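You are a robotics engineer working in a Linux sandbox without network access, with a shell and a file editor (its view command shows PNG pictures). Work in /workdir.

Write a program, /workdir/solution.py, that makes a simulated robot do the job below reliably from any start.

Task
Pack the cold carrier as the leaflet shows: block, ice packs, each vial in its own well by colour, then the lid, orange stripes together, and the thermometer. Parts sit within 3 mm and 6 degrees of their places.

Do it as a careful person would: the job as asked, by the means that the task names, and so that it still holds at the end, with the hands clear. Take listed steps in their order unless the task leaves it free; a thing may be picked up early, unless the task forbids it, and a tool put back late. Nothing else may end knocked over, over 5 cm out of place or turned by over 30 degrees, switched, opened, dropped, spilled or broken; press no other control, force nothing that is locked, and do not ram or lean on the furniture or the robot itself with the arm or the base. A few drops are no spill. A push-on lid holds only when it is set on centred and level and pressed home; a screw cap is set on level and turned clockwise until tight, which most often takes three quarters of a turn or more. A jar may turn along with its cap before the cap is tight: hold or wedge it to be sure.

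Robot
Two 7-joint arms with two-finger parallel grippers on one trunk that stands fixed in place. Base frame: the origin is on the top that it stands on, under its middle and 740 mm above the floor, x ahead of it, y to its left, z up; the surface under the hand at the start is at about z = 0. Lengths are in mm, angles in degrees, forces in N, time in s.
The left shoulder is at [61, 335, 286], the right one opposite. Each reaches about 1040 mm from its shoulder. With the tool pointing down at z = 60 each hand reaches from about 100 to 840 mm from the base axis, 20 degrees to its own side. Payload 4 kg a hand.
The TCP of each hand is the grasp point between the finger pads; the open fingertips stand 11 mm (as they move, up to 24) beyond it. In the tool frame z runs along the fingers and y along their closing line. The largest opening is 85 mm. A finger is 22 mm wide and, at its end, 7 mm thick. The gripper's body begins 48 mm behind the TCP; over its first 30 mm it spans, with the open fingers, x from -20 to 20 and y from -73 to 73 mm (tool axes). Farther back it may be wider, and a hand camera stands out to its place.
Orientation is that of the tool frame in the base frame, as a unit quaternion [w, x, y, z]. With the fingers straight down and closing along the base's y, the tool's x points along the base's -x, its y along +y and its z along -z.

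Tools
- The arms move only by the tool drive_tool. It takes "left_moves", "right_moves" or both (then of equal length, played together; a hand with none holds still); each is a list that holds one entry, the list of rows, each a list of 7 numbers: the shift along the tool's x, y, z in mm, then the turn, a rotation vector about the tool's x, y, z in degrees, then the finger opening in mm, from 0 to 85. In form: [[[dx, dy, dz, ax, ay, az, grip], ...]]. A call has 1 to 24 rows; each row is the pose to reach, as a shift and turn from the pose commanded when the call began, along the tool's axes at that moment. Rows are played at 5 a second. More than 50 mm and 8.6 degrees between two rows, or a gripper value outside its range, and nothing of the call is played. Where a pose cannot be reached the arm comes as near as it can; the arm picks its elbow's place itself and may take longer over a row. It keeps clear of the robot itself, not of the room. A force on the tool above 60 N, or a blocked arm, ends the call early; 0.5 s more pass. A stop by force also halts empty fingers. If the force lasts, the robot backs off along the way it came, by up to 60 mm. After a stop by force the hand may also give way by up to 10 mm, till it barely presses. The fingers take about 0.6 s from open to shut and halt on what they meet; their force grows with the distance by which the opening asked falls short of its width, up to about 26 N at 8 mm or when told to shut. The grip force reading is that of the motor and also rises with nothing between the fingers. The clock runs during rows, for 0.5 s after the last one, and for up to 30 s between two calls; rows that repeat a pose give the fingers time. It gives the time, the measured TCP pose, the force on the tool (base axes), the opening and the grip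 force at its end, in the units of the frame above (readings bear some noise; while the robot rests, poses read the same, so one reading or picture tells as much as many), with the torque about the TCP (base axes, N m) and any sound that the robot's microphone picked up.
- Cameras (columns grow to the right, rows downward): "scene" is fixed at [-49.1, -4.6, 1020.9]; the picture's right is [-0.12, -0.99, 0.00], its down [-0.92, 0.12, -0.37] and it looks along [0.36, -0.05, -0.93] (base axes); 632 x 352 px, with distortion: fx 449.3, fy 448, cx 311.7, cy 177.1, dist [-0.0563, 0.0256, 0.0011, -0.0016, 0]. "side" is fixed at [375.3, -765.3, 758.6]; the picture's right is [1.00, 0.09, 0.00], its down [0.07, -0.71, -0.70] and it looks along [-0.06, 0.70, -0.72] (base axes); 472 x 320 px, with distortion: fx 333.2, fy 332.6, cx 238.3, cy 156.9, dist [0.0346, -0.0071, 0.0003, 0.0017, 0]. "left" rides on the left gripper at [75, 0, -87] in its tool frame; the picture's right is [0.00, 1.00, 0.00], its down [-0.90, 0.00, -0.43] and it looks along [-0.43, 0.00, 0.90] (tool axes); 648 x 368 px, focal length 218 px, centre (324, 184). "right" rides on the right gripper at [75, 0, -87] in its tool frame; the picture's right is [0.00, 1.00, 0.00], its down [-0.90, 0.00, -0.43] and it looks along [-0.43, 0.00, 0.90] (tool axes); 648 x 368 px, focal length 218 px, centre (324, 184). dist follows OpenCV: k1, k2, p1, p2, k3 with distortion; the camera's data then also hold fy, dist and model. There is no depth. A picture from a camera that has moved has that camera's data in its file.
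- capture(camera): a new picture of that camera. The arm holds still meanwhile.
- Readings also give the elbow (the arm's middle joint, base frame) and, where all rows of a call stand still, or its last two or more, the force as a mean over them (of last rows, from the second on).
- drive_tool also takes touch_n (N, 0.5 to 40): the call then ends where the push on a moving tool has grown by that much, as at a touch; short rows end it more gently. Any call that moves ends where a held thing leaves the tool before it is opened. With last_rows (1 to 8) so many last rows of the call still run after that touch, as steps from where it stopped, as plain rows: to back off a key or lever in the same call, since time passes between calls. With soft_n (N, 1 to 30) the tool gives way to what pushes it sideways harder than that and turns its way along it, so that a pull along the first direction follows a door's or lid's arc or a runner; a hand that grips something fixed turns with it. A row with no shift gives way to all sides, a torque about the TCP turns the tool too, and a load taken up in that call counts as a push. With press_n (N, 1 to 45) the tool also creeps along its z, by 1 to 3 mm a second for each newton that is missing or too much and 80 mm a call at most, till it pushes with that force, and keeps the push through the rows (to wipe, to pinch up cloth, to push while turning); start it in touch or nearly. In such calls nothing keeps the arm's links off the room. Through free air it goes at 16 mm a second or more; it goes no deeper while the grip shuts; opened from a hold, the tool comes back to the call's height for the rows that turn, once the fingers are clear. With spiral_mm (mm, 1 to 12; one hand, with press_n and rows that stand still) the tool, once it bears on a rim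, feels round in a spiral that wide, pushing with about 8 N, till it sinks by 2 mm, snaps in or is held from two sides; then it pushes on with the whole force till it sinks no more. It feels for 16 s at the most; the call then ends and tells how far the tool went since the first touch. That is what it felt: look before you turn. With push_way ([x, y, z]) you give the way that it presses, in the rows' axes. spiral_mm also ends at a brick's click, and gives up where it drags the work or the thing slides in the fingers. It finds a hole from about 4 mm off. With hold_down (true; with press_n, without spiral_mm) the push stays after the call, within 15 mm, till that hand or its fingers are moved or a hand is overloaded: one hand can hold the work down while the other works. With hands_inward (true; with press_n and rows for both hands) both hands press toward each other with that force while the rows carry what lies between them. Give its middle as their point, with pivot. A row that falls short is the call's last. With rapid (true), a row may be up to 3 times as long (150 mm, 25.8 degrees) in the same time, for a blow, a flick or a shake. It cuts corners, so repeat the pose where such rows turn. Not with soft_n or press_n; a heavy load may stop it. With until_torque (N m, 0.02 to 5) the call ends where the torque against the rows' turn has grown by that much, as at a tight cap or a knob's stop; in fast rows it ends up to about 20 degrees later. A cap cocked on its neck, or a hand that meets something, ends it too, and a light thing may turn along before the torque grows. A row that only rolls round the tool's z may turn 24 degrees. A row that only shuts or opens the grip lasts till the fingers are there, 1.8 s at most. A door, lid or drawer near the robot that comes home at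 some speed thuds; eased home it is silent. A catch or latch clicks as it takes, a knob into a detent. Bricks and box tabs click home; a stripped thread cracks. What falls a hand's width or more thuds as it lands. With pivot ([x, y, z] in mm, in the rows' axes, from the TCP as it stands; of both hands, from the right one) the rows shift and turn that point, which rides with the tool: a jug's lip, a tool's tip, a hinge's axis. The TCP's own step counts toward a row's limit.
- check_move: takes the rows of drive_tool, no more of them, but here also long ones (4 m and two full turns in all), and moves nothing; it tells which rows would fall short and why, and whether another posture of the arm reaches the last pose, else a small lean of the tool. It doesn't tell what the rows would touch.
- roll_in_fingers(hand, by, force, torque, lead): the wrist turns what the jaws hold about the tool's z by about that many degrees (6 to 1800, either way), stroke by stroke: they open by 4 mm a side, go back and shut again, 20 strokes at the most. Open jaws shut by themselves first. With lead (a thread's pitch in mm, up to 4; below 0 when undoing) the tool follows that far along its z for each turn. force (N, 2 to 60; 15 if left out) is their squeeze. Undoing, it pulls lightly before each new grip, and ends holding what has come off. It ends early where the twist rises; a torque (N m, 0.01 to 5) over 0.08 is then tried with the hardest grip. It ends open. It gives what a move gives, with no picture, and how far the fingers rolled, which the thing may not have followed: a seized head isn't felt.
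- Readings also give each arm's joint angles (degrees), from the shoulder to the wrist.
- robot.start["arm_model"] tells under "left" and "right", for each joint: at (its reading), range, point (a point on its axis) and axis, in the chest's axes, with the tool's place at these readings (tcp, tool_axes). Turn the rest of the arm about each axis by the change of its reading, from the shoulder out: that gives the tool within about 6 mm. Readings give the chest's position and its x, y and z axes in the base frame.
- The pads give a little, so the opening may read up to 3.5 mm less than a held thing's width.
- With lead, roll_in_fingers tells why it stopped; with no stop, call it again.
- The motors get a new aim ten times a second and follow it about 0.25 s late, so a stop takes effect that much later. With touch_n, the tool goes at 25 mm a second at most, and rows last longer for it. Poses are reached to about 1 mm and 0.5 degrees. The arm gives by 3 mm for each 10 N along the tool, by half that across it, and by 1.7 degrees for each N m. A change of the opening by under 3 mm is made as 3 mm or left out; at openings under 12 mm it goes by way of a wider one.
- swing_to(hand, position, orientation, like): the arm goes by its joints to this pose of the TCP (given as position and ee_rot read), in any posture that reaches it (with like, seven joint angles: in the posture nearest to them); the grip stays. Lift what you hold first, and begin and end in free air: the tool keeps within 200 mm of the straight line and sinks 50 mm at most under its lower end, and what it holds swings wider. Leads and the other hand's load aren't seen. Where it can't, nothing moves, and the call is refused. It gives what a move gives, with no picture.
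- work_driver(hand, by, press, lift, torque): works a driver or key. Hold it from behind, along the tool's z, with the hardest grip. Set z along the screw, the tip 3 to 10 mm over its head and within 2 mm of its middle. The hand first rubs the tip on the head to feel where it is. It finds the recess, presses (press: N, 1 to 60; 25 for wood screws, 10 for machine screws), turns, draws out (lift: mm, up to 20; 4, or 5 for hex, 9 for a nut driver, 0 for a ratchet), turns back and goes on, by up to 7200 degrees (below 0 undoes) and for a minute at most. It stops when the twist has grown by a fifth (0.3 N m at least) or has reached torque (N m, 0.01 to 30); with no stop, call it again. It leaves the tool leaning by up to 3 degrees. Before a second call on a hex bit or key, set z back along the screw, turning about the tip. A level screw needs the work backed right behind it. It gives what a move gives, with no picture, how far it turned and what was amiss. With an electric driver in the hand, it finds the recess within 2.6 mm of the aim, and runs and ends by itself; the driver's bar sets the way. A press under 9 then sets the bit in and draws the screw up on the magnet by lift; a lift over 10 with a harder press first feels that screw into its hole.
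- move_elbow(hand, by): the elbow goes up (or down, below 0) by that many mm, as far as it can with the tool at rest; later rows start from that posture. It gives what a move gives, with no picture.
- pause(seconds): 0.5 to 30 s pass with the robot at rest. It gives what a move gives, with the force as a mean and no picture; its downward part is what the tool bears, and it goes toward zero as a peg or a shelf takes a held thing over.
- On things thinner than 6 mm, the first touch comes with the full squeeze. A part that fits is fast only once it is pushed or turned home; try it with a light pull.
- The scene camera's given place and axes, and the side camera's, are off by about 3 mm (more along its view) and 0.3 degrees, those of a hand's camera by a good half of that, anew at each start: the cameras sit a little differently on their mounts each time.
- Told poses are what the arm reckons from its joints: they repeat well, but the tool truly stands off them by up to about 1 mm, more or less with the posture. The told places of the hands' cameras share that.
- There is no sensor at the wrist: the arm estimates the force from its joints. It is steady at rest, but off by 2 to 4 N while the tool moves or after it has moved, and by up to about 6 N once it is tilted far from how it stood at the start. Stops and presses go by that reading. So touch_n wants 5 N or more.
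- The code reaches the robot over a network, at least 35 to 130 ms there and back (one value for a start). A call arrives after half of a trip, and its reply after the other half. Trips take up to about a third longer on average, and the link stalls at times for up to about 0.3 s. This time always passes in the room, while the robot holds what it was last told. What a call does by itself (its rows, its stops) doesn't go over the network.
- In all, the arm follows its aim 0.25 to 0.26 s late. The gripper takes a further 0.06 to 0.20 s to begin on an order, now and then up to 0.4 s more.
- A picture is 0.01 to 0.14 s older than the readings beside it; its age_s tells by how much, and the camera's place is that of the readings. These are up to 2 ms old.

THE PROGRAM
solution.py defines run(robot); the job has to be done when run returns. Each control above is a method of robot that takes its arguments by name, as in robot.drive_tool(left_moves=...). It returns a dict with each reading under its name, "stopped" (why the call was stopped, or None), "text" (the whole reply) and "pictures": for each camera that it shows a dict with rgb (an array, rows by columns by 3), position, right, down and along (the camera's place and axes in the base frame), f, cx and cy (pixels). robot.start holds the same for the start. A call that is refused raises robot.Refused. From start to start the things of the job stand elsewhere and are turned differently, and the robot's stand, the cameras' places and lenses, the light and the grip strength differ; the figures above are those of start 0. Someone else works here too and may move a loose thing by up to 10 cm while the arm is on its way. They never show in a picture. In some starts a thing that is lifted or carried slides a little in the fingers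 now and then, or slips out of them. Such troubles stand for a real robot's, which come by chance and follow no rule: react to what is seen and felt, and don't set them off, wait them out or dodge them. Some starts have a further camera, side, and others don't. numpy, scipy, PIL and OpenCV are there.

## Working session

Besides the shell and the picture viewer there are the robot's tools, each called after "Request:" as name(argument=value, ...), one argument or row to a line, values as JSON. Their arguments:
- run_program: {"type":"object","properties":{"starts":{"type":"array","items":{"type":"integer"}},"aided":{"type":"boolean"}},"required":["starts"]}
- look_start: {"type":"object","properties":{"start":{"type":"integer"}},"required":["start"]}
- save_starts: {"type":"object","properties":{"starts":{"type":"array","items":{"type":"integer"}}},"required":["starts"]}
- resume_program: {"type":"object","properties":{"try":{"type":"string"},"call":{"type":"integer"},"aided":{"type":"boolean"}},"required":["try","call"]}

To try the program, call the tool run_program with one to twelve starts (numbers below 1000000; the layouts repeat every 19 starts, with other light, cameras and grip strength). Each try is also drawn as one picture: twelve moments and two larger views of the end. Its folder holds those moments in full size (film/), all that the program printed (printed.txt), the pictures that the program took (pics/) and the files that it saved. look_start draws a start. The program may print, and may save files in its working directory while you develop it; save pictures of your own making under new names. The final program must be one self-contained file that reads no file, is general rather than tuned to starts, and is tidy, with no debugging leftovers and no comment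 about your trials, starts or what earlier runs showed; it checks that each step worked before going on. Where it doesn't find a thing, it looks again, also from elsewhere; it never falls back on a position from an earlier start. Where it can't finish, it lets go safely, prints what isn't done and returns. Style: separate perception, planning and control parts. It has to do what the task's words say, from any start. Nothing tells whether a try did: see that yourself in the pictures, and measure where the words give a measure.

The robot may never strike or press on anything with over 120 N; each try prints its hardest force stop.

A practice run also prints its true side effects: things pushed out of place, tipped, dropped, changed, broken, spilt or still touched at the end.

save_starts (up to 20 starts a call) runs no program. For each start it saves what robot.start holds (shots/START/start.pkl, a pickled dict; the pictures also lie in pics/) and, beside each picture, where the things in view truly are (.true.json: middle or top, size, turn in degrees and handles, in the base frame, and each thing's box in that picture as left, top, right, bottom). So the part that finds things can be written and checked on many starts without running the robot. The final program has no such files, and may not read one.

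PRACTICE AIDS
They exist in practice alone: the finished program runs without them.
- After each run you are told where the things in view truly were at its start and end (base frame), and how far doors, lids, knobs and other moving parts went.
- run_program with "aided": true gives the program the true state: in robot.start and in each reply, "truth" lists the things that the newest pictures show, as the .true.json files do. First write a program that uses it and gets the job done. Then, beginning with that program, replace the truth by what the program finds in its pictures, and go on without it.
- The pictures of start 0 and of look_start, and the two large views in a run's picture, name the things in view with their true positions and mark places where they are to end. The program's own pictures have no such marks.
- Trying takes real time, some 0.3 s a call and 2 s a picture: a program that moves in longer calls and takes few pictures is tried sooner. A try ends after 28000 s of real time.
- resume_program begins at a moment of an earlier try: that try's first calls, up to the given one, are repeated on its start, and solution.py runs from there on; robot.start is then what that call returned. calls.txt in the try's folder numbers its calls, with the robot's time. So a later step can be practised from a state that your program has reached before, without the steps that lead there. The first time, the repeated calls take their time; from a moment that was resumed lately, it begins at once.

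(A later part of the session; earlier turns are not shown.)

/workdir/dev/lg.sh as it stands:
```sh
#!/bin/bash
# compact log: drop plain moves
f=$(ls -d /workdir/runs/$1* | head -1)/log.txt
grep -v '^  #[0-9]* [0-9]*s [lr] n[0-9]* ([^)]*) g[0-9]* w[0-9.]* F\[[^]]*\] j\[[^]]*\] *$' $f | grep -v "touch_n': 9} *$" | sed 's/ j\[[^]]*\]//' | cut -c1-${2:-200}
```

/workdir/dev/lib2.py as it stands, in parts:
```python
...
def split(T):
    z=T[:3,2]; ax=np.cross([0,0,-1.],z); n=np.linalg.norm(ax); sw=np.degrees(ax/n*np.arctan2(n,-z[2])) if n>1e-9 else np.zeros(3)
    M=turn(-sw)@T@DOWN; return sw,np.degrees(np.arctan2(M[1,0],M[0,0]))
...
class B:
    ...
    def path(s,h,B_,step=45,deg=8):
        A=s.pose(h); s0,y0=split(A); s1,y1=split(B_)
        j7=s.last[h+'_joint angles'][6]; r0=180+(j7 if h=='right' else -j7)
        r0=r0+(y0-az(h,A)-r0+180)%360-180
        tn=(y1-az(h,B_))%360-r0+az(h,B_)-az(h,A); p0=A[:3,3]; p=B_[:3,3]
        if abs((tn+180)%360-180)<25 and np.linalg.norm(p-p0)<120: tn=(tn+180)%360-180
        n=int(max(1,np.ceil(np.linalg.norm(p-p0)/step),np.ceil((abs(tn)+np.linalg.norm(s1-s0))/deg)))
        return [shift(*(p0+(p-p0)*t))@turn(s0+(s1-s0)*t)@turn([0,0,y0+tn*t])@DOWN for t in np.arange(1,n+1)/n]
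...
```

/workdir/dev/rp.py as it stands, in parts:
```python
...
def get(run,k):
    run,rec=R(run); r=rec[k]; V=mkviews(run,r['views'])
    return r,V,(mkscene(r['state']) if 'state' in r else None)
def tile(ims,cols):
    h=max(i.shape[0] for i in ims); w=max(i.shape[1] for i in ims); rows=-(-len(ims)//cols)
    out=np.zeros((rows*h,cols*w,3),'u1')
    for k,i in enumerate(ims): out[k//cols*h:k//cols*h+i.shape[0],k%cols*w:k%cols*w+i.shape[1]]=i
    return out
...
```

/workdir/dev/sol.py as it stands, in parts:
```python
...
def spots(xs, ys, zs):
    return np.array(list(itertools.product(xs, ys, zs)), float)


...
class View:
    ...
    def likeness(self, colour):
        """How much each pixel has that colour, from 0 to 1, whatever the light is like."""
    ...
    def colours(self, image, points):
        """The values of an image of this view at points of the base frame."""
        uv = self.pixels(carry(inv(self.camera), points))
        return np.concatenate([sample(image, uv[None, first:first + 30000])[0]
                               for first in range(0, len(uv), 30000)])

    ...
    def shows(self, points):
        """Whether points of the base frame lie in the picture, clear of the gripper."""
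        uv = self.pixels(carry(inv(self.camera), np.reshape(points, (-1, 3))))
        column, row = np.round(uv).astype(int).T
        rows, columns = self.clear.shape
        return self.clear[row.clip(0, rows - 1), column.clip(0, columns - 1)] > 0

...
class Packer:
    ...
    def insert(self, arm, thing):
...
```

Request:
run_program(
  starts=[95,100,101,102,103,110],
  aided=true,
)

```text
start 95: the program ran to its end; ended at 470 s after 360 calls; force stops 0; side effects: none; picture: runs/019_start95/film.png
truly, at the start (base frame, mm): cold carrier base middle [408.0, -63.0, 26.0], turned 1.0 degrees; cold block middle [458.0, -204.0, 37.0], turned 87.0 degrees; cold carrier lid middle [447.0, 208.0, 63.0], turned -90.0 degrees; frozen vial middle [362.0, -233.0, 29.0], turned -90.0 degrees; frozen vial middle [362.0, -308.0, 29.0], turned -90.0 degrees; frozen vial middle [337.0, -446.0, 25.0], turned 2.0 degrees; frozen vial middle [297.0, -233.0, 29.0], turned -90.0 degrees; frozen vial middle [240.0, -323.0, 25.0], turned 106.0 degrees; frozen vial middle [251.0, -446.0, 25.0], turned -2.0 degrees; ice pack middle [307.0, 258.0, 37.0], turned -90.0 degrees; ice pack middle [307.0, 158.0, 37.0], turned -90.0 degrees; dial thermometer middle [462.0, -383.0, 28.0], turned -90.0 degrees; vial board middle [387.0, -308.0, 19.0], turned -90.0 degrees; ice pack board middle [387.0, 208.0, 8.0], turned -90.0 degrees; cold carrier leaflet middle [644.0, -50.0, 133.0], turned -90.0 degrees
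truly, at the end (base frame, mm): cold carrier base middle [408.0, -63.0, 26.0], turned 1.0 degrees; cold block middle [408.0, -62.0, 45.0], turned 1.0 degrees; cold carrier lid middle [409.0, -64.0, 89.0], turned 1.0 degrees; frozen vial middle [409.0, -75.0, 65.0], turned -57.0 degrees; frozen vial middle [443.0, -75.0, 65.0], turned -57.0 degrees; frozen vial middle [374.0, -48.0, 65.0], turned 57.0 degrees; frozen vial middle [408.0, -47.0, 65.0], turned -77.0 degrees; frozen vial middle [442.0, -47.0, 65.0], turned 129.0 degrees; frozen vial middle [374.0, -76.0, 65.0], turned 95.0 degrees; ice pack middle [476.0, -62.0, 49.0], turned -179.0 degrees; ice pack middle [340.0, -64.0, 49.0], turned -179.0 degrees; dial thermometer middle [465.0, -28.0, 102.0], turned 1.0 degrees; teal t-shirt middle [404.0, 480.0, 49.0], its own corners (two of the hem, then the upper outer ends) [[413.0, 387.0, 10.0], [385.0, 490.0, 7.0], [534.0, 399.0, 17.0], [344.0, 412.0, 6.0]], the middle of its top edge [436.0, 589.0, 10.0], 12% lying open; laundry basket middle [427.0, 488.0, 43.0], turned 0.0 degrees; vial board middle [387.0, -308.0, 19.0], turned -90.0 degrees
The carrier is packed.
calls 360 time 470.2 cpu 68

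start 100: the program ran to its end; ended at 745 s after 619 calls; force stops 0; side effects: none; picture: runs/019_start100/film.png
truly, at the start (base frame, mm): cold carrier base middle [390.0, -51.0, 26.0], turned 25.0 degrees; cold block middle [440.0, -238.0, 37.0], turned -44.0 degrees; cold carrier lid middle [448.0, 211.0, 63.0], turned -92.0 degrees; frozen vial middle [362.0, -233.0, 29.0], turned -90.0 degrees; frozen vial middle [362.0, -308.0, 29.0], turned -90.0 degrees; frozen vial middle [396.0, -479.0, 25.0], turned -11.0 degrees; frozen vial middle [297.0, -233.0, 29.0], turned -90.0 degrees; frozen vial middle [297.0, -308.0, 29.0], turned -90.0 degrees; frozen vial middle [359.0, -471.0, 25.0], turned 147.0 degrees; ice pack middle [309.0, 266.0, 37.0], turned -92.0 degrees; ice pack middle [306.0, 166.0, 37.0], turned -92.0 degrees; dial thermometer middle [462.0, -383.0, 28.0], turned -90.0 degrees; ice pack board middle [388.0, 213.0, 8.0], turned -92.0 degrees; cold carrier leaflet middle [644.0, -50.0, 133.0], turned -90.0 degrees; vial board middle [387.0, -308.0, 19.0], turned -90.0 degrees
truly, at the end (base frame, mm): cold carrier base middle [390.0, -51.0, 26.0], turned 26.0 degrees; cold block middle [390.0, -50.0, 45.0], turned 26.0 degrees; cold carrier lid middle [448.0, 211.0, 63.0], turned -92.0 degrees; frozen vial middle [362.0, -233.0, 29.0], turned -90.0 degrees; frozen vial middle [362.0, -308.0, 29.0], turned -90.0 degrees; frozen vial middle [396.0, -479.0, 25.0], turned -11.0 degrees; frozen vial middle [297.0, -233.0, 29.0], turned -90.0 degrees; frozen vial middle [297.0, -308.0, 29.0], turned -90.0 degrees; frozen vial middle [359.0, -471.0, 25.0], turned 147.0 degrees; ice pack middle [450.0, -21.0, 49.0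], turned -154.0 degrees; ice pack middle [329.0, -80.0, 49.0], turned -154.0 degrees; dial thermometer middle [462.0, -383.0, 28.0], turned -90.0 degrees; teal t-shirt middle [404.0, 480.0, 49.0], its own corners (two of the hem, then the upper outer ends) [[413.0, 387.0, 10.0], [385.0, 490.0, 7.0], [534.0, 399.0, 17.0], [344.0, 412.0, 6.0]], the middle of its top edge [436.0, 589.0, 10.0], 12% lying open; laundry basket middle [427.0, 488.0, 43.0], turned 0.0 degrees; vial board middle [387.0, -308.0, 19.0], turned -90.0 degrees
Trying again: the first ice pack is not where it was.
Trying again: the first ice pack is not where it was.
Trying again: the first ice pack is not where it was.
Trying again: the second ice pack is not where it was.
Trying again: the second ice pack has been overlooked.
Trying again: the second ice pack is not where it was.
Trying again: the second ice pack is not where it was.
Trying again: the second ice pack is not where it was.
Trying again: the second ice pack is not where it was.
Trying again: the second ice pack is not where it was.
Trying again: the second ice pack is not where it was.
Stopped: the second ice pack won't go in. Not done: second ice pack, green vial, red vial, white vial, yellow vial, black vial, blue vial, lid, thermometer.
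calls 619 time 745.2 cpu 145

start 101: the program ran to its end; ended at 376 s after 269 calls; force stops 0; side effects: none; picture: runs/019_start101/film.png
truly, at the start (base frame, mm): cold carrier base middle [413.0, -72.0, 26.0], turned 5.0 degrees; cold block middle [448.0, -246.0, 37.0], turned 69.0 degrees; cold carrier lid middle [472.0, 213.0, 63.0], turned -89.0 degrees; frozen vial middle [362.0, -233.0, 29.0], turned -90.0 degrees; frozen vial middle [362.0, -308.0, 29.0], turned -90.0 degrees; frozen vial middle [362.0, -383.0, 29.0], turned -90.0 degrees; frozen vial middle [297.0, -233.0, 29.0], turned -90.0 degrees; frozen vial middle [297.0, -308.0, 29.0], turned -90.0 degrees; frozen vial middle [320.0, -448.0, 25.0], turned -157.0 degrees; ice pack middle [302.0, 257.0, 37.0], turned -89.0 degrees; ice pack middle [304.0, 157.0, 37.0], turned -89.0 degrees; dial thermometer middle [462.0, -383.0, 28.0], turned -90.0 degrees; vial board middle [387.0, -308.0, 19.0], turned -90.0 degrees; ice pack board middle [383.0, 208.0, 8.0], turned -89.0 degrees; cold carrier leaflet middle [646.0, -33.0, 133.0], turned -90.0 degrees; teal t-shirt middle [404.0, 480.0, 49.0], its own corners (two of the hem, then the upper outer ends) [[413.0, 387.0, 10.0], [385.0, 490.0, 7.0], [534.0, 399.0, 17.0], [344.0, 412.0, 6.0]], the middle of its top edge [436.0, 589.0, 10.0], 12% lying open
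truly, at the end (base frame, mm): cold carrier base middle [413.0, -72.0, 26.0], turned 5.0 degrees; cold block middle [413.0, -72.0, 45.0], turned 5.0 degrees; cold carrier lid middle [472.0, 213.0, 63.0], turned -89.0 degrees; frozen vial middle [362.0, -233.0, 29.0], turned -90.0 degrees; frozen vial middle [362.0, -308.0, 29.0], turned -90.0 degrees; frozen vial middle [378.0, -60.0, 65.0], turned -51.0 degrees; frozen vial middle [412.0, -57.0, 65.0], turned -76.0 degrees; frozen vial middle [446.0, -54.0, 65.0], turned -70.0 degrees; frozen vial middle [352.0, -150.0, 6.0], turned -105.0 degrees; ice pack middle [481.0, -66.0, 49.0], turned -175.0 degrees; ice pack middle [346.0, -78.0, 49.0], turned -175.0 degrees; dial thermometer middle [462.0, -383.0, 28.0], turned -90.0 degrees; teal t-shirt middle [404.0, 480.0, 49.0], its own corners (two of the hem, then the upper outer ends) [[413.0, 387.0, 10.0], [385.0, 490.0, 7.0], [534.0, 399.0, 17.0], [344.0, 412.0, 6.0]], the middle of its top edge [436.0, 589.0, 10.0], 12% lying open; laundry basket middle [427.0, 488.0, 43.0], turned 0.0 degrees; vial board middle [387.0, -308.0, 19.0], turned -90.0 degrees
Trying again: the yellow vial has slipped.
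Trying again: the yellow vial has slipped.
Stopped: the yellow vial can't be taken where it is. Not done: yellow vial, black vial, blue vial, lid, thermometer.
calls 269 time 376.0 cpu 72

start 102: the program ran to its end; ended at 462 s after 368 calls; force stops 0; side effects: none; picture: runs/019_start102/film.png
truly, at the start (base frame, mm): cold carrier base middle [433.0, -50.0, 26.0], turned 70.0 degrees; cold block middle [348.0, -234.0, 37.0], turned 0.0 degrees; cold carrier lid middle [449.0, 216.0, 63.0], turned -89.0 degrees; frozen vial middle [313.0, -334.0, 29.0], turned 0.0 degrees; frozen vial middle [388.0, -334.0, 29.0], turned 0.0 degrees; frozen vial middle [349.0, -466.0, 25.0], turned -158.0 degrees; frozen vial middle [313.0, -399.0, 29.0], turned 0.0 degrees; frozen vial middle [388.0, -399.0, 29.0], turned 0.0 degrees; frozen vial middle [239.0, -370.0, 25.0], turned -164.0 degrees; ice pack middle [308.0, 263.0, 37.0], turned -89.0 degrees; ice pack middle [310.0, 163.0, 37.0], turned -89.0 degrees; dial thermometer middle [463.0, -234.0, 28.0], turned 0.0 degrees; cold carrier leaflet middle [644.0, -50.0, 133.0], turned -90.0 degrees; vial board middle [388.0, -309.0, 19.0], turned 0.0 degrees; ice pack board middle [389.0, 215.0, 8.0], turned -89.0 degrees
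truly, at the end (base frame, mm): cold carrier base middle [433.0, -50.0, 26.0], turned 70.0 degrees; cold block middle [434.0, -50.0, 45.0], turned 70.0 degrees; cold carrier lid middle [433.0, -50.0, 89.0], turned 70.0 degrees; frozen vial middle [447.0, -55.0, 65.0], turned 10.0 degrees; frozen vial middle [459.0, -23.0, 65.0], turned 43.0 degrees; frozen vial middle [409.0, -77.0, 65.0], turned -98.0 degrees; frozen vial middle [420.0, -46.0, 65.0], turned 56.0 degrees; frozen vial middle [432.0, -13.0, 65.0], turned 58.0 degrees; frozen vial middle [435.0, -87.0, 65.0], turned -174.0 degrees; ice pack middle [457.0, 13.0, 49.0], turned -110.0 degrees; ice pack middle [409.0, -114.0, 49.0], turned -110.0 degrees; dial thermometer middle [420.0, 15.0, 102.0], turned 70.0 degrees; teal t-shirt middle [404.0, 480.0, 49.0], its own corners (two of the hem, then the upper outer ends) [[413.0, 387.0, 10.0], [385.0, 490.0, 7.0], [534.0, 399.0, 17.0], [344.0, 412.0, 6.0]], the middle of its top edge [436.0, 589.0, 10.0], 12% lying open; laundry basket middle [427.0, 488.0, 43.0], turned 0.0 degrees; vial board middle [388.0, -309.0, 19.0], turned 0.0 degrees
The carrier is packed.
calls 368 time 461.8 cpu 68

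start 103: the program ran to its end; ended at 446 s after 358 calls; force stops 0; side effects: none; picture: runs/019_start103/film.png
truly, at the start (base frame, mm): cold carrier base middle [357.0, 193.0, 26.0], turned -7.0 degrees; cold block middle [473.0, -27.0, 37.0], turned -26.0 degrees; cold carrier lid middle [445.0, 419.0, 63.0], turned -88.0 degrees; frozen vial middle [360.0, -27.0, 29.0], turned -92.0 degrees; frozen vial middle [357.0, -102.0, 29.0], turned -92.0 degrees; frozen vial middle [375.0, -256.0, 25.0], turned 59.0 degrees; frozen vial middle [295.0, -25.0, 29.0], turned -92.0 degrees; frozen vial middle [292.0, -100.0, 29.0], turned -92.0 degrees; frozen vial middle [203.0, -244.0, 25.0], turned -71.0 degrees; ice pack middle [303.0, 465.0, 37.0], turned -88.0 degrees; ice pack middle [306.0, 365.0, 37.0], turned -88.0 degrees; dial thermometer middle [455.0, -180.0, 28.0], turned -92.0 degrees; vial board middle [382.0, -103.0, 19.0], turned -92.0 degrees; ice pack board middle [385.0, 417.0, 8.0], turned -88.0 degrees; teal t-shirt middle [404.0, 680.0, 49.0], its own corners (two of the hem, then the upper outer ends) [[413.0, 587.0, 10.0], [385.0, 690.0, 7.0], [534.0, 599.0, 17.0], [344.0, 612.0, 6.0]], the middle of its top edge [436.0, 789.0, 10.0], 12% lying open; cold carrier leaflet middle [647.0, 131.0, 133.0], turned -90.0 degrees
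truly, at the end (base frame, mm): cold carrier base middle [357.0, 193.0, 26.0], turned -7.0 degrees; cold block middle [357.0, 192.0, 45.0], turned -7.0 degrees; cold carrier lid middle [358.0, 194.0, 89.0], turned -7.0 degrees; frozen vial middle [355.0, 178.0, 65.0], turned -90.0 degrees; frozen vial middle [389.0, 174.0, 65.0], turned -84.0 degrees; frozen vial middle [325.0, 211.0, 65.0], turned 110.0 degrees; frozen vial middle [358.0, 206.0, 65.0], turned -51.0 degrees; frozen vial middle [392.0, 202.0, 65.0], turned -54.0 degrees; ice pack middle [424.0, 185.0, 49.0], turned 173.0 degrees; ice pack middle [289.0, 202.0, 49.0], turned 173.0 degrees; dial thermometer middle [418.0, 221.0, 102.0], turned -5.0 degrees; teal t-shirt middle [404.0, 680.0, 49.0], its own corners (two of the hem, then the upper outer ends) [[413.0, 587.0, 10.0], [385.0, 690.0, 7.0], [534.0, 599.0, 17.0], [344.0, 612.0, 6.0]], the middle of its top edge [436.0, 789.0, 10.0], 12% lying open; laundry basket middle [427.0, 688.0, 43.0], turned 0.0 degrees; ice pack board middle [385.0, 417.0, 8.0], turned -88.0 degrees
The carrier is packed.
calls 358 time 446.4 cpu 66

start 110: the program ran to its end; ended at 480 s after 358 calls; force stops 0; side effects: none; picture: runs/019_start110/film.png
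truly, at the start (base frame, mm): cold carrier base middle [359.0, -86.0, 26.0], turned -2.0 degrees; cold block middle [462.0, -268.0, 37.0], turned -90.0 degrees; cold carrier lid middle [447.0, 208.0, 63.0], turned -90.0 degrees; frozen vial middle [362.0, -233.0, 29.0], turned -90.0 degrees; frozen vial middle [362.0, -308.0, 29.0], turned -90.0 degrees; frozen vial middle [362.0, -383.0, 29.0], turned -90.0 degrees; frozen vial middle [297.0, -233.0, 29.0], turned -90.0 degrees; frozen vial middle [297.0, -308.0, 29.0], turned -90.0 degrees; frozen vial middle [362.0, -467.0, 25.0], turned 2.0 degrees; ice pack middle [307.0, 258.0, 37.0], turned -90.0 degrees; ice pack middle [307.0, 158.0, 37.0], turned -90.0 degrees; dial thermometer middle [462.0, -383.0, 28.0], turned -90.0 degrees; vial board middle [387.0, -308.0, 19.0], turned -90.0 degrees; cold carrier leaflet middle [643.0, -63.0, 133.0], turned -89.0 degrees; ice pack board middle [387.0, 208.0, 8.0], turned -90.0 degrees
truly, at the end (base frame, mm): cold carrier base middle [359.0, -86.0, 26.0], turned -2.0 degrees; cold block middle [360.0, -86.0, 45.0], turned -2.0 degrees; cold carrier lid middle [360.0, -85.0, 89.0], turned -2.0 degrees; frozen vial middle [360.0, -101.0, 65.0], turned -24.0 degrees; frozen vial middle [394.0, -101.0, 65.0], turned -55.0 degrees; frozen vial middle [326.0, -71.0, 65.0], turned -52.0 degrees; frozen vial middle [360.0, -73.0, 65.0], turned -66.0 degrees; frozen vial middle [394.0, -74.0, 65.0], turned -70.0 degrees; frozen vial middle [325.0, -99.0, 65.0], turned 65.0 degrees; ice pack middle [427.0, -89.0, 49.0], turned 178.0 degrees; ice pack middle [291.0, -83.0, 49.0], turned 178.0 degrees; dial thermometer middle [418.0, -53.0, 102.0], turned -2.0 degrees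; teal t-shirt middle [404.0, 480.0, 49.0], its own corners (two of the hem, then the upper outer ends) [[413.0, 387.0, 10.0], [385.0, 490.0, 7.0], [534.0, 399.0, 17.0], [344.0, 412.0, 6.0]], the middle of its top edge [436.0, 589.0, 10.0], 12% lying open; laundry basket middle [427.0, 488.0, 43.0], turned 0.0 degrees; vial board middle [387.0, -308.0, 19.0], turned -90.0 degrees
The carrier is packed.
calls 358 time 480.3 cpu 71
```

```bash
cd /workdir/dev; ./lg.sh 019_start100 165 | grep -v '^  #' | sed -n '1,75p' | cut -c1-150
```

```text
find[0] base ok 0.60/0.32 hint 0.00 [389.6,-50.9,26.2 t0.3 y25.5] err(-0.4,0.1,0.2) true t0 y25.0  2.0s
find[1] leaflet ok 0.38/0.14 hint 0.00 [665.1,-49.9,111.8 t60.0 y-89.9] DOUBT  0.8s
find[2] lid ok 0.72/0.10 hint 0.00 [448.2,211.9,62.6 t0.1 y-91.9] err(0.2,0.9,-0.4) true t0 y-92.0  2.3s
find[3] first board ok 0.55/0.23 hint 0.00 [386.5,-307.1,8.4 t0.3 y-89.9]  2.5s
find[4] second board NOT FOUND 0.31/0.04 hint 0.00 [387.9,213.6,7.9 t0.2 y-91.9]  2.0s
find[5] block ok 0.54/0.32 hint 0.00 [439.5,-237.5,38.3 t0.0 y-43.5] err(-0.5,0.5,1.3) true t0 y-44.0  4.8s
find[6] first ice pack ok 0.46/0.40 hint 0.00 [306.0,165.2,39.2 t0.3 y88.1] err(0.0,-0.8,2.2) true t0 y-92.0  2.8s
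find[7] second ice pack ok 0.40/0.32 hint 0.00 [308.9,266.5,36.9 t0.6 y-91.7] err(-0.1,0.5,-0.1) true t0 y-92.0 DOUBT  9.2s
find[8] green vial ok 0.48/-0.01 hint 0.00 [395.7,-478.4,25.8 t0.0 y-7.8] err(-0.3,0.6,0.8) true t0 y-11.0  0.7s
find[9] red vial ok 0.59/0.35 hint 0.00 [297.2,-232.7,29.8 t0.0 y-2.4] err(0.2,0.3,0.8) true t0 y-90.0  1.0s
find[10] yellow vial ok 0.51/-0.01 hint 0.00 [358.9,-470.9,25.8 t0.0 y-4.3] err(-0.1,0.1,0.8) true t0 y147.0  0.8s
find[11] black vial ok 0.62/0.10 hint 0.00 [362.1,-232.5,29.8 t0.0 y2.9] err(0.1,0.5,0.8) true t0 y-90.0  3.9s
find[12] blue vial ok 0.61/0.06 hint 0.00 [362.1,-307.3,29.9 t0.0 y3.0] err(0.1,0.7,0.9) true t0 y-90.0  1.4s
find[13] thermometer ok 0.57/0.13 hint 0.00 [462.1,-382.4,28.5 t0.0 y-2.9] err(0.1,0.6,0.5) true t0 y-90.0  2.5s
find[14] white vial ok 0.37/0.35 hint 0.00 [597.7,604.0,6.1 t90.0 y-176.4] err(235.7,837.0,-22.9) true t0 y-90.0 DOUBT  11.5s
== carry_out block
== inspect right block 
find[15] block ok 0.77/0.46 hint 0.77 [439.5,-237.7,38.1 t0.0 y-43.6] err(-0.5,0.3,1.1) true t0 y-44.0  0.5s
== pick right block c16 pick(439.4,-237.7,66.3 l0 y136) place(389.5,-50.7,73.6 l0 y-154) o76/68
== insert right block
load[16] kept 0.62 slid 0.63 foot moved [-0.4 -0.1  0.4] turn [-0.  -0.7  0. ] [389.4,-50.5,98.0 t1.0 y25.5] err(-0.6,0.5,1.0) true t1 y25.0 0.1s
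find[17] base ok 0.62/0.40 hint 0.62 [389.5,-51.2,26.3 t0.2 y25.6] err(-0.5,-0.2,0.3) true t0 y25.0  0.6s
   place (389.5,-51.1,74.2 l1 y-154)
== let_go right 
== verify right block
find[18] base ok 0.61/0.25 hint 0.61 [389.3,-51.2,26.9 t0.2 y25.5] err(-0.7,-0.2,0.9) true t0 y25.0  0.4s
find[19] block ok 0.82/0.00 hint 0.82 [390.3,-50.7,46.7 t0.0 y25.5] err(-0.7,0.3,1.7) true t0 y26.0  0.1s
== carry_out first ice pack
== inspect left first ice pack 
find[20] first ice pack NOT FOUND 0.22/0.04 hint 0.22 [306.0,165.9,33.0 t0.0 y89.0] err(0.0,-0.1,-4.0) true t0 y-92.0  1.0s
!! MISHAP the first ice pack is not where it was
== recover 
== carry_out first ice pack
== seek first ice pack
find[21] first ice pack NOT FOUND 0.13/0.11 hint 0.00 [455.0,150.3,113.5 t90.0 y103.3] err(149.0,-15.7,76.5) true t0 y-92.0  1.5s
find[22] first ice pack ok 0.44/0.04 hint 0.00 [306.2,165.6,39.3 t0.7 y88.2] err(0.2,-0.4,2.3) true t0 y-92.0  2.3s
== inspect left first ice pack 
find[23] first ice pack NOT FOUND 0.22/0.22 hint 0.20 [415.7,195.8,94.6 t90.0 y67.3] err(109.7,29.8,57.6) true t0 y-92.0  1.1s
!! MISHAP the first ice pack is not where it was
== recover 
== carry_out first ice pack
== seek first ice pack
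find[24] first ice pack NOT FOUND 0.11/0.10 hint 0.00 [469.1,168.1,113.5 t90.0 y133.5] err(163.1,2.1,76.5) true t0 y-92.0  1.5s
find[25] first ice pack ok 0.44/0.04 hint 0.00 [306.1,165.5,39.2 t0.7 y88.2] err(0.1,-0.5,2.2) true t0 y-92.0  3.1s
== inspect left first ice pack 
find[26] first ice pack NOT FOUND 0.23/0.05 hint 0.23 [306.4,165.9,37.2 t0.7 y88.3] err(0.4,-0.1,0.2) true t0 y-92.0  1.1s
!! MISHAP the first ice pack is not where it was
== recover 
== carry_out first ice pack
== seek first ice pack
find[27] first ice pack NOT FOUND 0.20/0.18 hint 0.00 [456.8,324.1,33.8 t23.9 y-91.7] err(147.8,58.1,-3.2) true t0 y-92.0  1.5s
find[28] first ice pack ok 0.43/0.04 hint 0.00 [306.1,165.5,39.1 t0.7 y-92.1] err(0.1,-0.5,2.1) true t0 y-92.0  3.1s
== inspect left first ice pack 
find[29] first ice pack ok 0.28/0.28 hint 0.28 [306.5,165.9,37.3 t0.9 y-92.0] err(0.5,-0.1,0.3) true t0 y-92.0 DOUBT  1.0s
== pick left first ice pack c30 pick(307.0,166.3,80.1 l1 y178) place(327.9,-80.3,92.3 l0 y116) o40/32
== insert left first ice pack
load[30] kept 0.33 slid 0.33 foot moved [ 0.7 -0.1  0. ] turn [ 0.   0.7 -0. ] [328.1,-81.1,110.8 t0.8 y-154.4] err(-0.9,-0.1,-0.2) true t1 y-154.0 0.
find[31] base ok 0.45/0.32 hint 0.45 [389.5,-51.6,25.3 t0.1 y25.5] err(-0.5,-0.6,-0.7) true t0 y25.0  0.6s
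   place (328.0,-80.8,90.7 l1 y115)
== let_go left 
== verify left first ice pack
find[32] base ok 0.37/0.27 hint 0.37 [389.6,-52.0,25.8 t0.1 y25.6] err(-0.4,-1.0,-0.2) true t0 y25.0 DOUBT  0.4s
find[33] first ice pack NOT FOUND 0.23/0.00 hint 0.23 [328.6,-80.5,50.1 t0.9 y-154.7] err(-0.4,-0.5,1.1) true t0 y-154.0  0.1s
find[34] first ice pack NOT FOUND 0.23/0.08 hint 0.23 [328.6,-80.5,50.1 t0.9 y25.3] err(-0.4,-0.5,1.1) true t0 y-154.0  1.0s
== carry_out first ice pack
== seek first ice pack
find[35] first ice pack ok 0.63/0.29 hint 0.00 [328.4,-81.2,50.4 t1.4 y26.0] err(-0.6,-1.2,1.4) true t0 y-154.0  0.9s
== inspect right first ice pack 
find[36] first ice pack ok 0.64/0.50 hint 0.64 [327.5,-80.4,48.3 t0.0 y25.4] err(-1.5,-0.4,-0.7) true t0 y-154.0  0.6s
== carry_out second ice pack
== inspect left second ice pack 
find[37] second ice pack NOT FOUND 0.25/0.10 hint 0.25 [310.3,266.3,36.6 t0.4 y-91.3] err(1.3,0.3,-0.4) true t0 y-92.0  1.2s
!! MISHAP the second ice pack is not where it was
== recover 
== carry_out second ice pack
```

```bash
cd /workdir/dev && ./lg.sh 019_start101 175 | sed -n '/carry_out yellow/,$p' | cut -c1-175
```

```text
== carry_out yellow vial
== inspect right yellow vial 
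find[45] yellow vial ok 0.49/0.00 hint 0.49 [320.9,-447.3,25.8 t0.0 y-10.0] err(0.9,0.7,0.8) true t0 y-157.0  0.2s
== pick right yellow vial c29 pick(323.5,-447.8,57.2 l10 y170) place(379.2,-84.8,97.0 l10 y-85) o35/27
== insert right yellow vial
  #228 308s r n19 (322.4,-227.1,167.6 l9 y-148) g0 w0.0 F[0, 1, 0]  STOP row 11 (right hand): the held thing left the tool {'heard': 'thud'}
!! MISHAP the yellow vial has slipped
== recover 
== carry_out yellow vial
== seek yellow vial
find[46] yellow vial ok 0.49/0.32 hint 0.00 [289.2,-271.9,21.4 t90.0 y151.9] err(-0.8,1.1,-1.6) true t89 y-119.0  2.0s
== inspect left yellow vial 
find[47] yellow vial ok 0.51/0.16 hint 0.51 [289.6,-273.2,21.2 t90.0 y152.4] err(-0.4,-0.2,-1.8) true t89 y-119.0  0.4s
== pick left yellow vial c190 pick(264.7,-260.1,40.9 l45 y152) place(359.7,-89.0,93.9 l45 y5) o35/22
== insert left yellow vial
  #254 344s l n23 (292.4,-189.1,165.4 l44 y99) g0 w0.0 F[0, -3, 2]  STOP row 12 (left hand): the held thing left the tool {'heard': 'thud'}
!! MISHAP the yellow vial has slipped
== recover 
== carry_out yellow vial
== seek yellow vial
find[48] yellow vial ok 0.46/0.31 hint 0.00 [350.7,-148.7,6.6 t90.0 y165.8] err(-1.3,1.3,0.6) true t89 y-105.0  2.7s
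== leave 
```

```bash
cd /workdir/dev && export OMP_NUM_THREADS=1 OPENBLAS_NUM_THREADS=1 && cat > /tmp/c.py <<'EOF'
import sys; sys.path.insert(0,'/workdir/dev')
from rp import *
ims=[]
for k in (20,21,36):
    r,V,S=get('019_start100',k)
    for v in V[:1]:
        like=v.likeness('ice'); ch=v.maps['chroma']
        p=[t for t in r['truth'] if t['name']=='ice pack']
        for t in p:
            pts=np.array(t['centre'])+spots([0],[0],(0,15,30))
            if v.shows(pts).all(): print(k,np.round(v.colours(v.rgb,pts)).tolist(),np.round(v.colours(np.angle(ch,deg=True).astype('f4'),pts)),np.round(v.colours(np.abs(ch).astype('f4'),pts),2))
        logs=np.log(v.rgb+5); c=(logs[...,0]-logs[...,1])+1j*(logs[...,2]-logs[...,1]); print(' cast',np.round(np.median((c-ch).real),2),np.round(np.median((c-ch).imag),2),'grey share',((np.abs(c+0.12j)<0.2)&(v.clear>0)).mean().round(2))
        ims+=[v.rgb[...,::-1].astype('u1'),np.dstack([like*255]*3).astype('u1')]
cv2.imwrite('/workdir/view/rp.png',tile(ims,2))
EOF
python /tmp/c.py
```

```text
20 [[218.0, 255.0, 255.0], [214.0, 254.0, 253.0], [212.0, 255.0, 255.0]] [ 164. -179.  179.] [0.15 0.17 0.18]
20 [[164.0, 232.0, 252.0], [233.0, 255.0, 255.0], [255.0, 255.0, 255.0]] [168. 179.  98.] [0.36 0.1  0.  ]
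 cast -0.0 -0.0 grey share 0.62
21 [[155.0, 253.0, 255.0], [158.0, 255.0, 254.0], [195.0, 255.0, 255.0]] [178.  39.  79.] [0.48 0.46 0.26]
21 [[202.0, 255.0, 255.0], [235.0, 255.0, 254.0], [241.0, 255.0, 254.0]] [ 146.  -32. -178.] [0.24 0.09 0.06]
 cast 0.0 -0.0 grey share 0.74
36 [[30.0, 49.0, 55.0], [57.0, 104.0, 120.0], [109.0, 168.0, 191.0]] [150. 154. 148.] [0.5  0.61 0.5 ]
 cast 0.0 -0.14 grey share 0.71
```

View /workdir/view/rp.png

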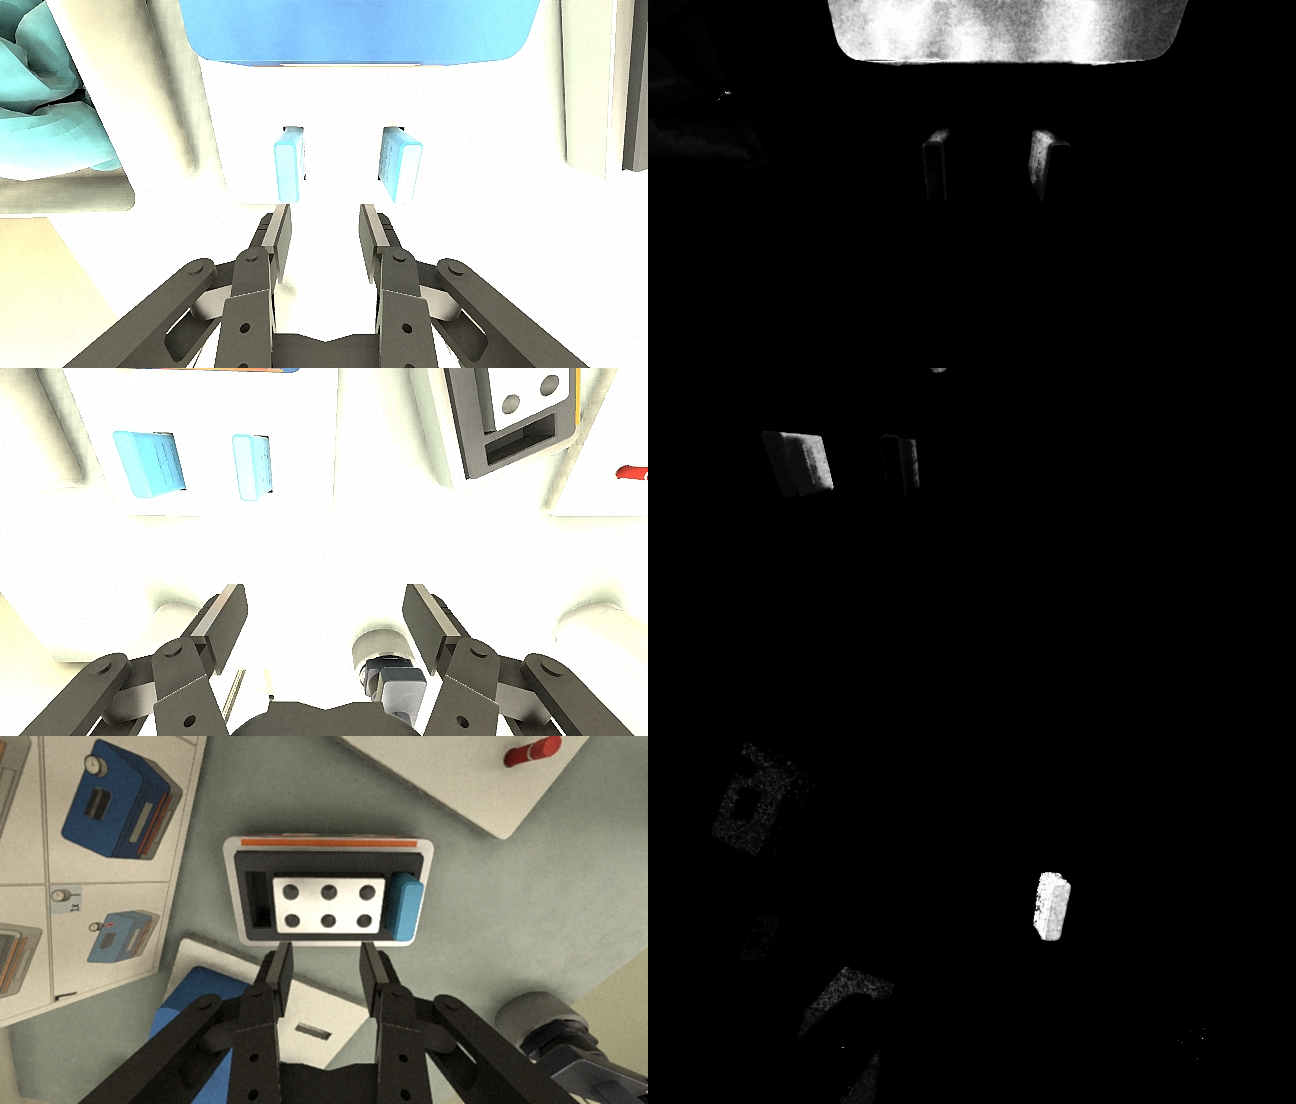

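```bash
cd /workdir/dev && export OMP_NUM_THREADS=1 OPENBLAS_NUM_THREADS=1 && ls ../shots/1/ ../shots/1/pics; cat > ex.py <<'EOF'
import sys,glob,os,cv2,numpy as np
def st(f):
    im=cv2.imread(f)[:200]; g=im[...,1]
    return int(np.median(g)),round(float((g>=252).mean()),2)
rows=[]
for d in glob.glob('/workdir/shots/*')+glob.glob('/workdir/runs/*'):
    s=int(d.split('/')[-1].split('start')[-1])
    for h in('left','right'):
        f=glob.glob(d+'/pics/000_%s.png'%h)
        if f: rows.append((s,h[0],*st(f[0])))
rows=sorted(set(rows),key=lambda r:r[2])
print(len(rows),np.percentile([r[2] for r in rows],[0,2,5,10,25,50,75,90,95,98,100]))
print('dark',rows[:10]); print('bright',rows[-22:])
EOF
python ex.py; python - <<'EOF'
import glob,cv2,numpy as np,os
fs=sorted(glob.glob('/workdir/runs/019_start100/pics/*.png'),key=lambda f:int(os.path.basename(f).split('_')[0]))
print([(os.path.basename(f).split('_')[1][0],int(np.median(cv2.imread(f)[:200,:,1]))) for f in fs[:60]])
EOF
```

```text
../shots/1/:
pics
start.pkl

../shots/1/pics:
000_left.json
000_left.png
000_left.true.json
000_right.json
000_right.png
000_right.true.json
000_scene.json
000_scene.png
000_scene.true.json
000_side.json
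000_side.png
000_side.true.json
182 [ 87.    95.62 100.05 105.1  114.   125.5  137.   151.   157.85 168.8
 253.  ]
dark [(73, 'l', 87, 0.0), (14, 'l', 90, 0.0), (31, 'l', 93, 0.0), (46, 'l', 95, 0.0), (45, 'l', 96, 0.0), (48, 'l', 96, 0.0), (57, 'l', 96, 0.0), (60, 'l', 96, 0.0), (0, 'l', 100, 0.0), (23, 'l', 100, 0.0)]
bright [(32, 'l', 150, 0.0), (38, 'r', 150, 0.0), (39, 'r', 151, 0.0), (51, 'l', 151, 0.0), (50, 'r', 151, 0.0), (45, 'r', 151, 0.02), (95, 'r', 151, 0.0), (21, 'r', 154, 0.0), (28, 'l', 154, 0.0), (30, 'l', 154, 0.0), (7, 'l', 155, 0.0), (94, 'r', 155, 0.01), (90, 'r', 158, 0.02), (58, 'l', 160, 0.03), (28, 'r', 160, 0.02), (66, 'r', 162, 0.03), (66, 'l', 163, 0.01), (35, 'r', 165, 0.07), (8, 'r', 175, 0.04), (30, 'r', 178, 0.07), (49, 'r', 184, 0.11), (100, 'l', 253, 0.55)]
[('s', 133), ('l', 253), ('r', 138), ('s', 128), ('r', 136), ('r', 136), ('r', 119), ('r', 127), ('r', 129), ('r', 121), ('l', 245), ('l', 254), ('l', 253), ('l', 244), ('l', 220), ('l', 228), ('r', 147), ('r', 161), ('r', 121), ('r', 105), ('r', 113), ('r', 119), ('r', 128), ('l', 253), ('l', 253), ('l', 254), ('l', 249), ('l', 218), ('l', 254), ('r', 134), ('r', 129), ('r', 140), ('r', 133), ('r', 143), ('r', 140), ('l', 254), ('l', 254), ('l', 250), ('l', 234), ('l', 223), ('l', 219), ('l', 253), ('l', 253), ('l', 255), ('l', 245), ('l', 229), ('l', 254), ('r', 126), ('r', 136), ('r', 146), ('r', 129), ('r', 137), ('r', 135), ('l', 254), ('l', 253), ('l', 253), ('l', 245), ('l', 210), ('l', 225), ('l', 253)]
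```

Request:
save_starts(
  starts=[5000,5001,5002,5003,5004,5005,5006,5007,5008,5009,5010,5011,5012,5013,5014,5015,5016,5017,5018,5019],
)

```text
shots/5000: start.pkl, pics/000_scene.true.json, pics/000_right.true.json, pics/000_left.true.json, pics/000_side.true.json
shots/5001: start.pkl, pics/000_scene.true.json, pics/000_right.true.json, pics/000_left.true.json, pics/000_side.true.json
shots/5002: start.pkl, pics/000_scene.true.json, pics/000_right.true.json, pics/000_left.true.json, pics/000_side.true.json
shots/5003: start.pkl, pics/000_scene.true.json, pics/000_right.true.json, pics/000_left.true.json, pics/000_side.true.json
shots/5004: start.pkl, pics/000_scene.true.json, pics/000_right.true.json, pics/000_left.true.json, pics/000_side.true.json
shots/5005: start.pkl, pics/000_scene.true.json, pics/000_right.true.json, pics/000_left.true.json, pics/000_side.true.json
shots/5006: start.pkl, pics/000_scene.true.json, pics/000_right.true.json, pics/000_left.true.json, pics/000_side.true.json
shots/5007: start.pkl, pics/000_scene.true.json, pics/000_right.true.json, pics/000_left.true.json, pics/000_side.true.json
shots/5008: start.pkl, pics/000_scene.true.json, pics/000_right.true.json, pics/000_left.true.json, pics/000_side.true.json
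shots/5009: start.pkl, pics/000_scene.true.json, pics/000_right.true.json, pics/000_left.true.json, pics/000_side.true.json
shots/5010: start.pkl, pics/000_scene.true.json, pics/000_right.true.json, pics/000_left.true.json, pics/000_side.true.json
shots/5011: start.pkl, pics/000_scene.true.json, pics/000_right.true.json, pics/000_left.true.json, pics/000_side.true.json
shots/5012: start.pkl, pics/000_scene.true.json, pics/000_right.true.json, pics/000_left.true.json, pics/000_side.true.json
shots/5013: start.pkl, pics/000_scene.true.json, pics/000_right.true.json, pics/000_left.true.json, pics/000_side.true.json
shots/5014: start.pkl, pics/000_scene.true.json, pics/000_right.true.json, pics/000_left.true.json, pics/000_side.true.json
shots/5015: start.pkl, pics/000_scene.true.json, pics/000_right.true.json, pics/000_left.true.json, pics/000_side.true.json
shots/5016: start.pkl, pics/000_scene.true.json, pics/000_right.true.json, pics/000_left.true.json, pics/000_side.true.json
shots/5017: start.pkl, pics/000_scene.true.json, pics/000_right.true.json, pics/000_left.true.json, pics/000_side.true.json
shots/5018: start.pkl, pics/000_scene.true.json, pics/000_right.true.json, pics/000_left.true.json, pics/000_side.true.json
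shots/5019: start.pkl, pics/000_scene.true.json, pics/000_right.true.json, pics/000_left.true.json, pics/000_side.true.json
```

Request:
save_starts(
  starts=[5020,5021,5022,5023,5024,5025,5026,5027,5028,5029,5030,5031,5032,5033,5034,5035,5036,5037,5038,5039],
)

```text
shots/5020: start.pkl, pics/000_scene.true.json, pics/000_right.true.json, pics/000_left.true.json, pics/000_side.true.json
shots/5021: start.pkl, pics/000_scene.true.json, pics/000_right.true.json, pics/000_left.true.json, pics/000_side.true.json
shots/5022: start.pkl, pics/000_scene.true.json, pics/000_right.true.json, pics/000_left.true.json, pics/000_side.true.json
shots/5023: start.pkl, pics/000_scene.true.json, pics/000_right.true.json, pics/000_left.true.json, pics/000_side.true.json
shots/5024: start.pkl, pics/000_scene.true.json, pics/000_right.true.json, pics/000_left.true.json, pics/000_side.true.json
shots/5025: start.pkl, pics/000_scene.true.json, pics/000_right.true.json, pics/000_left.true.json, pics/000_side.true.json
shots/5026: start.pkl, pics/000_scene.true.json, pics/000_right.true.json, pics/000_left.true.json, pics/000_side.true.json
shots/5027: start.pkl, pics/000_scene.true.json, pics/000_right.true.json, pics/000_left.true.json, pics/000_side.true.json
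shots/5028: start.pkl, pics/000_scene.true.json, pics/000_right.true.json, pics/000_left.true.json, pics/000_side.true.json
shots/5029: start.pkl, pics/000_scene.true.json, pics/000_right.true.json, pics/000_left.true.json, pics/000_side.true.json
shots/5030: start.pkl, pics/000_scene.true.json, pics/000_right.true.json, pics/000_left.true.json, pics/000_side.true.json
shots/5031: start.pkl, pics/000_scene.true.json, pics/000_right.true.json, pics/000_left.true.json, pics/000_side.true.json
shots/5032: start.pkl, pics/000_scene.true.json, pics/000_right.true.json, pics/000_left.true.json, pics/000_side.true.json
shots/5033: start.pkl, pics/000_scene.true.json, pics/000_right.true.json, pics/000_left.true.json, pics/000_side.true.json
shots/5034: start.pkl, pics/000_scene.true.json, pics/000_right.true.json, pics/000_left.true.json, pics/000_side.true.json
shots/5035: start.pkl, pics/000_scene.true.json, pics/000_right.true.json, pics/000_left.true.json, pics/000_side.true.json
shots/5036: start.pkl, pics/000_scene.true.json, pics/000_right.true.json, pics/000_left.true.json, pics/000_side.true.json
shots/5037: start.pkl, pics/000_scene.true.json, pics/000_right.true.json, pics/000_left.true.json, pics/000_side.true.json
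shots/5038: start.pkl, pics/000_scene.true.json, pics/000_right.true.json, pics/000_left.true.json, pics/000_side.true.json
shots/5039: start.pkl, pics/000_scene.true.json, pics/000_right.true.json, pics/000_left.true.json, pics/000_side.true.json
```

Request:
save_starts(
  starts=[5040,5041,5042,5043,5044,5045,5046,5047,5048,5049,5050,5051,5052,5053,5054,5055,5056,5057,5058,5059],
)

```text
shots/5040: start.pkl, pics/000_scene.true.json, pics/000_right.true.json, pics/000_left.true.json, pics/000_side.true.json
shots/5041: start.pkl, pics/000_scene.true.json, pics/000_right.true.json, pics/000_left.true.json, pics/000_side.true.json
shots/5042: start.pkl, pics/000_scene.true.json, pics/000_right.true.json, pics/000_left.true.json, pics/000_side.true.json
shots/5043: start.pkl, pics/000_scene.true.json, pics/000_right.true.json, pics/000_left.true.json, pics/000_side.true.json
shots/5044: start.pkl, pics/000_scene.true.json, pics/000_right.true.json, pics/000_left.true.json, pics/000_side.true.json
shots/5045: start.pkl, pics/000_scene.true.json, pics/000_right.true.json, pics/000_left.true.json, pics/000_side.true.json
shots/5046: start.pkl, pics/000_scene.true.json, pics/000_right.true.json, pics/000_left.true.json, pics/000_side.true.json
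shots/5047: start.pkl, pics/000_scene.true.json, pics/000_right.true.json, pics/000_left.true.json, pics/000_side.true.json
shots/5048: start.pkl, pics/000_scene.true.json, pics/000_right.true.json, pics/000_left.true.json, pics/000_side.true.json
shots/5049: start.pkl, pics/000_scene.true.json, pics/000_right.true.json, pics/000_left.true.json, pics/000_side.true.json
shots/5050: start.pkl, pics/000_scene.true.json, pics/000_right.true.json, pics/000_left.true.json, pics/000_side.true.json
shots/5051: start.pkl, pics/000_scene.true.json, pics/000_right.true.json, pics/000_left.true.json, pics/000_side.true.json
shots/5052: start.pkl, pics/000_scene.true.json, pics/000_right.true.json, pics/000_left.true.json, pics/000_side.true.json
shots/5053: start.pkl, pics/000_scene.true.json, pics/000_right.true.json, pics/000_left.true.json, pics/000_side.true.json
shots/5054: start.pkl, pics/000_scene.true.json, pics/000_right.true.json, pics/000_left.true.json, pics/000_side.true.json
shots/5055: start.pkl, pics/000_scene.true.json, pics/000_right.true.json, pics/000_left.true.json, pics/000_side.true.json
shots/5056: start.pkl, pics/000_scene.true.json, pics/000_right.true.json, pics/000_left.true.json, pics/000_side.true.json
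shots/5057: start.pkl, pics/000_scene.true.json, pics/000_right.true.json, pics/000_left.true.json, pics/000_side.true.json
shots/5058: start.pkl, pics/000_scene.true.json, pics/000_right.true.json, pics/000_left.true.json, pics/000_side.true.json
shots/5059: start.pkl, pics/000_scene.true.json, pics/000_right.true.json, pics/000_left.true.json, pics/000_side.true.json
```

Request:
save_starts(
  starts=[5060,5061,5062,5063,5064,5065,5066,5067,5068,5069,5070,5071,5072,5073,5074,5075,5076,5077,5078,5079],
)

```text
shots/5060: start.pkl, pics/000_scene.true.json, pics/000_right.true.json, pics/000_left.true.json, pics/000_side.true.json
shots/5061: start.pkl, pics/000_scene.true.json, pics/000_right.true.json, pics/000_left.true.json, pics/000_side.true.json
shots/5062: start.pkl, pics/000_scene.true.json, pics/000_right.true.json, pics/000_left.true.json, pics/000_side.true.json
shots/5063: start.pkl, pics/000_scene.true.json, pics/000_right.true.json, pics/000_left.true.json, pics/000_side.true.json
shots/5064: start.pkl, pics/000_scene.true.json, pics/000_right.true.json, pics/000_left.true.json, pics/000_side.true.json
shots/5065: start.pkl, pics/000_scene.true.json, pics/000_right.true.json, pics/000_left.true.json, pics/000_side.true.json
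shots/5066: start.pkl, pics/000_scene.true.json, pics/000_right.true.json, pics/000_left.true.json, pics/000_side.true.json
shots/5067: start.pkl, pics/000_scene.true.json, pics/000_right.true.json, pics/000_left.true.json, pics/000_side.true.json
shots/5068: start.pkl, pics/000_scene.true.json, pics/000_right.true.json, pics/000_left.true.json, pics/000_side.true.json
shots/5069: start.pkl, pics/000_scene.true.json, pics/000_right.true.json, pics/000_left.true.json, pics/000_side.true.json
shots/5070: start.pkl, pics/000_scene.true.json, pics/000_right.true.json, pics/000_left.true.json, pics/000_side.true.json
shots/5071: start.pkl, pics/000_scene.true.json, pics/000_right.true.json, pics/000_left.true.json, pics/000_side.true.json
shots/5072: start.pkl, pics/000_scene.true.json, pics/000_right.true.json, pics/000_left.true.json, pics/000_side.true.json
shots/5073: start.pkl, pics/000_scene.true.json, pics/000_right.true.json, pics/000_left.true.json, pics/000_side.true.json
shots/5074: start.pkl, pics/000_scene.true.json, pics/000_right.true.json, pics/000_left.true.json, pics/000_side.true.json
shots/5075: start.pkl, pics/000_scene.true.json, pics/000_right.true.json, pics/000_left.true.json, pics/000_side.true.json
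shots/5076: start.pkl, pics/000_scene.true.json, pics/000_right.true.json, pics/000_left.true.json, pics/000_side.true.json
shots/5077: start.pkl, pics/000_scene.true.json, pics/000_right.true.json, pics/000_left.true.json, pics/000_side.true.json
shots/5078: start.pkl, pics/000_scene.true.json, pics/000_right.true.json, pics/000_left.true.json, pics/000_side.true.json
shots/5079: start.pkl, pics/000_scene.true.json, pics/000_right.true.json, pics/000_left.true.json, pics/000_side.true.json
```

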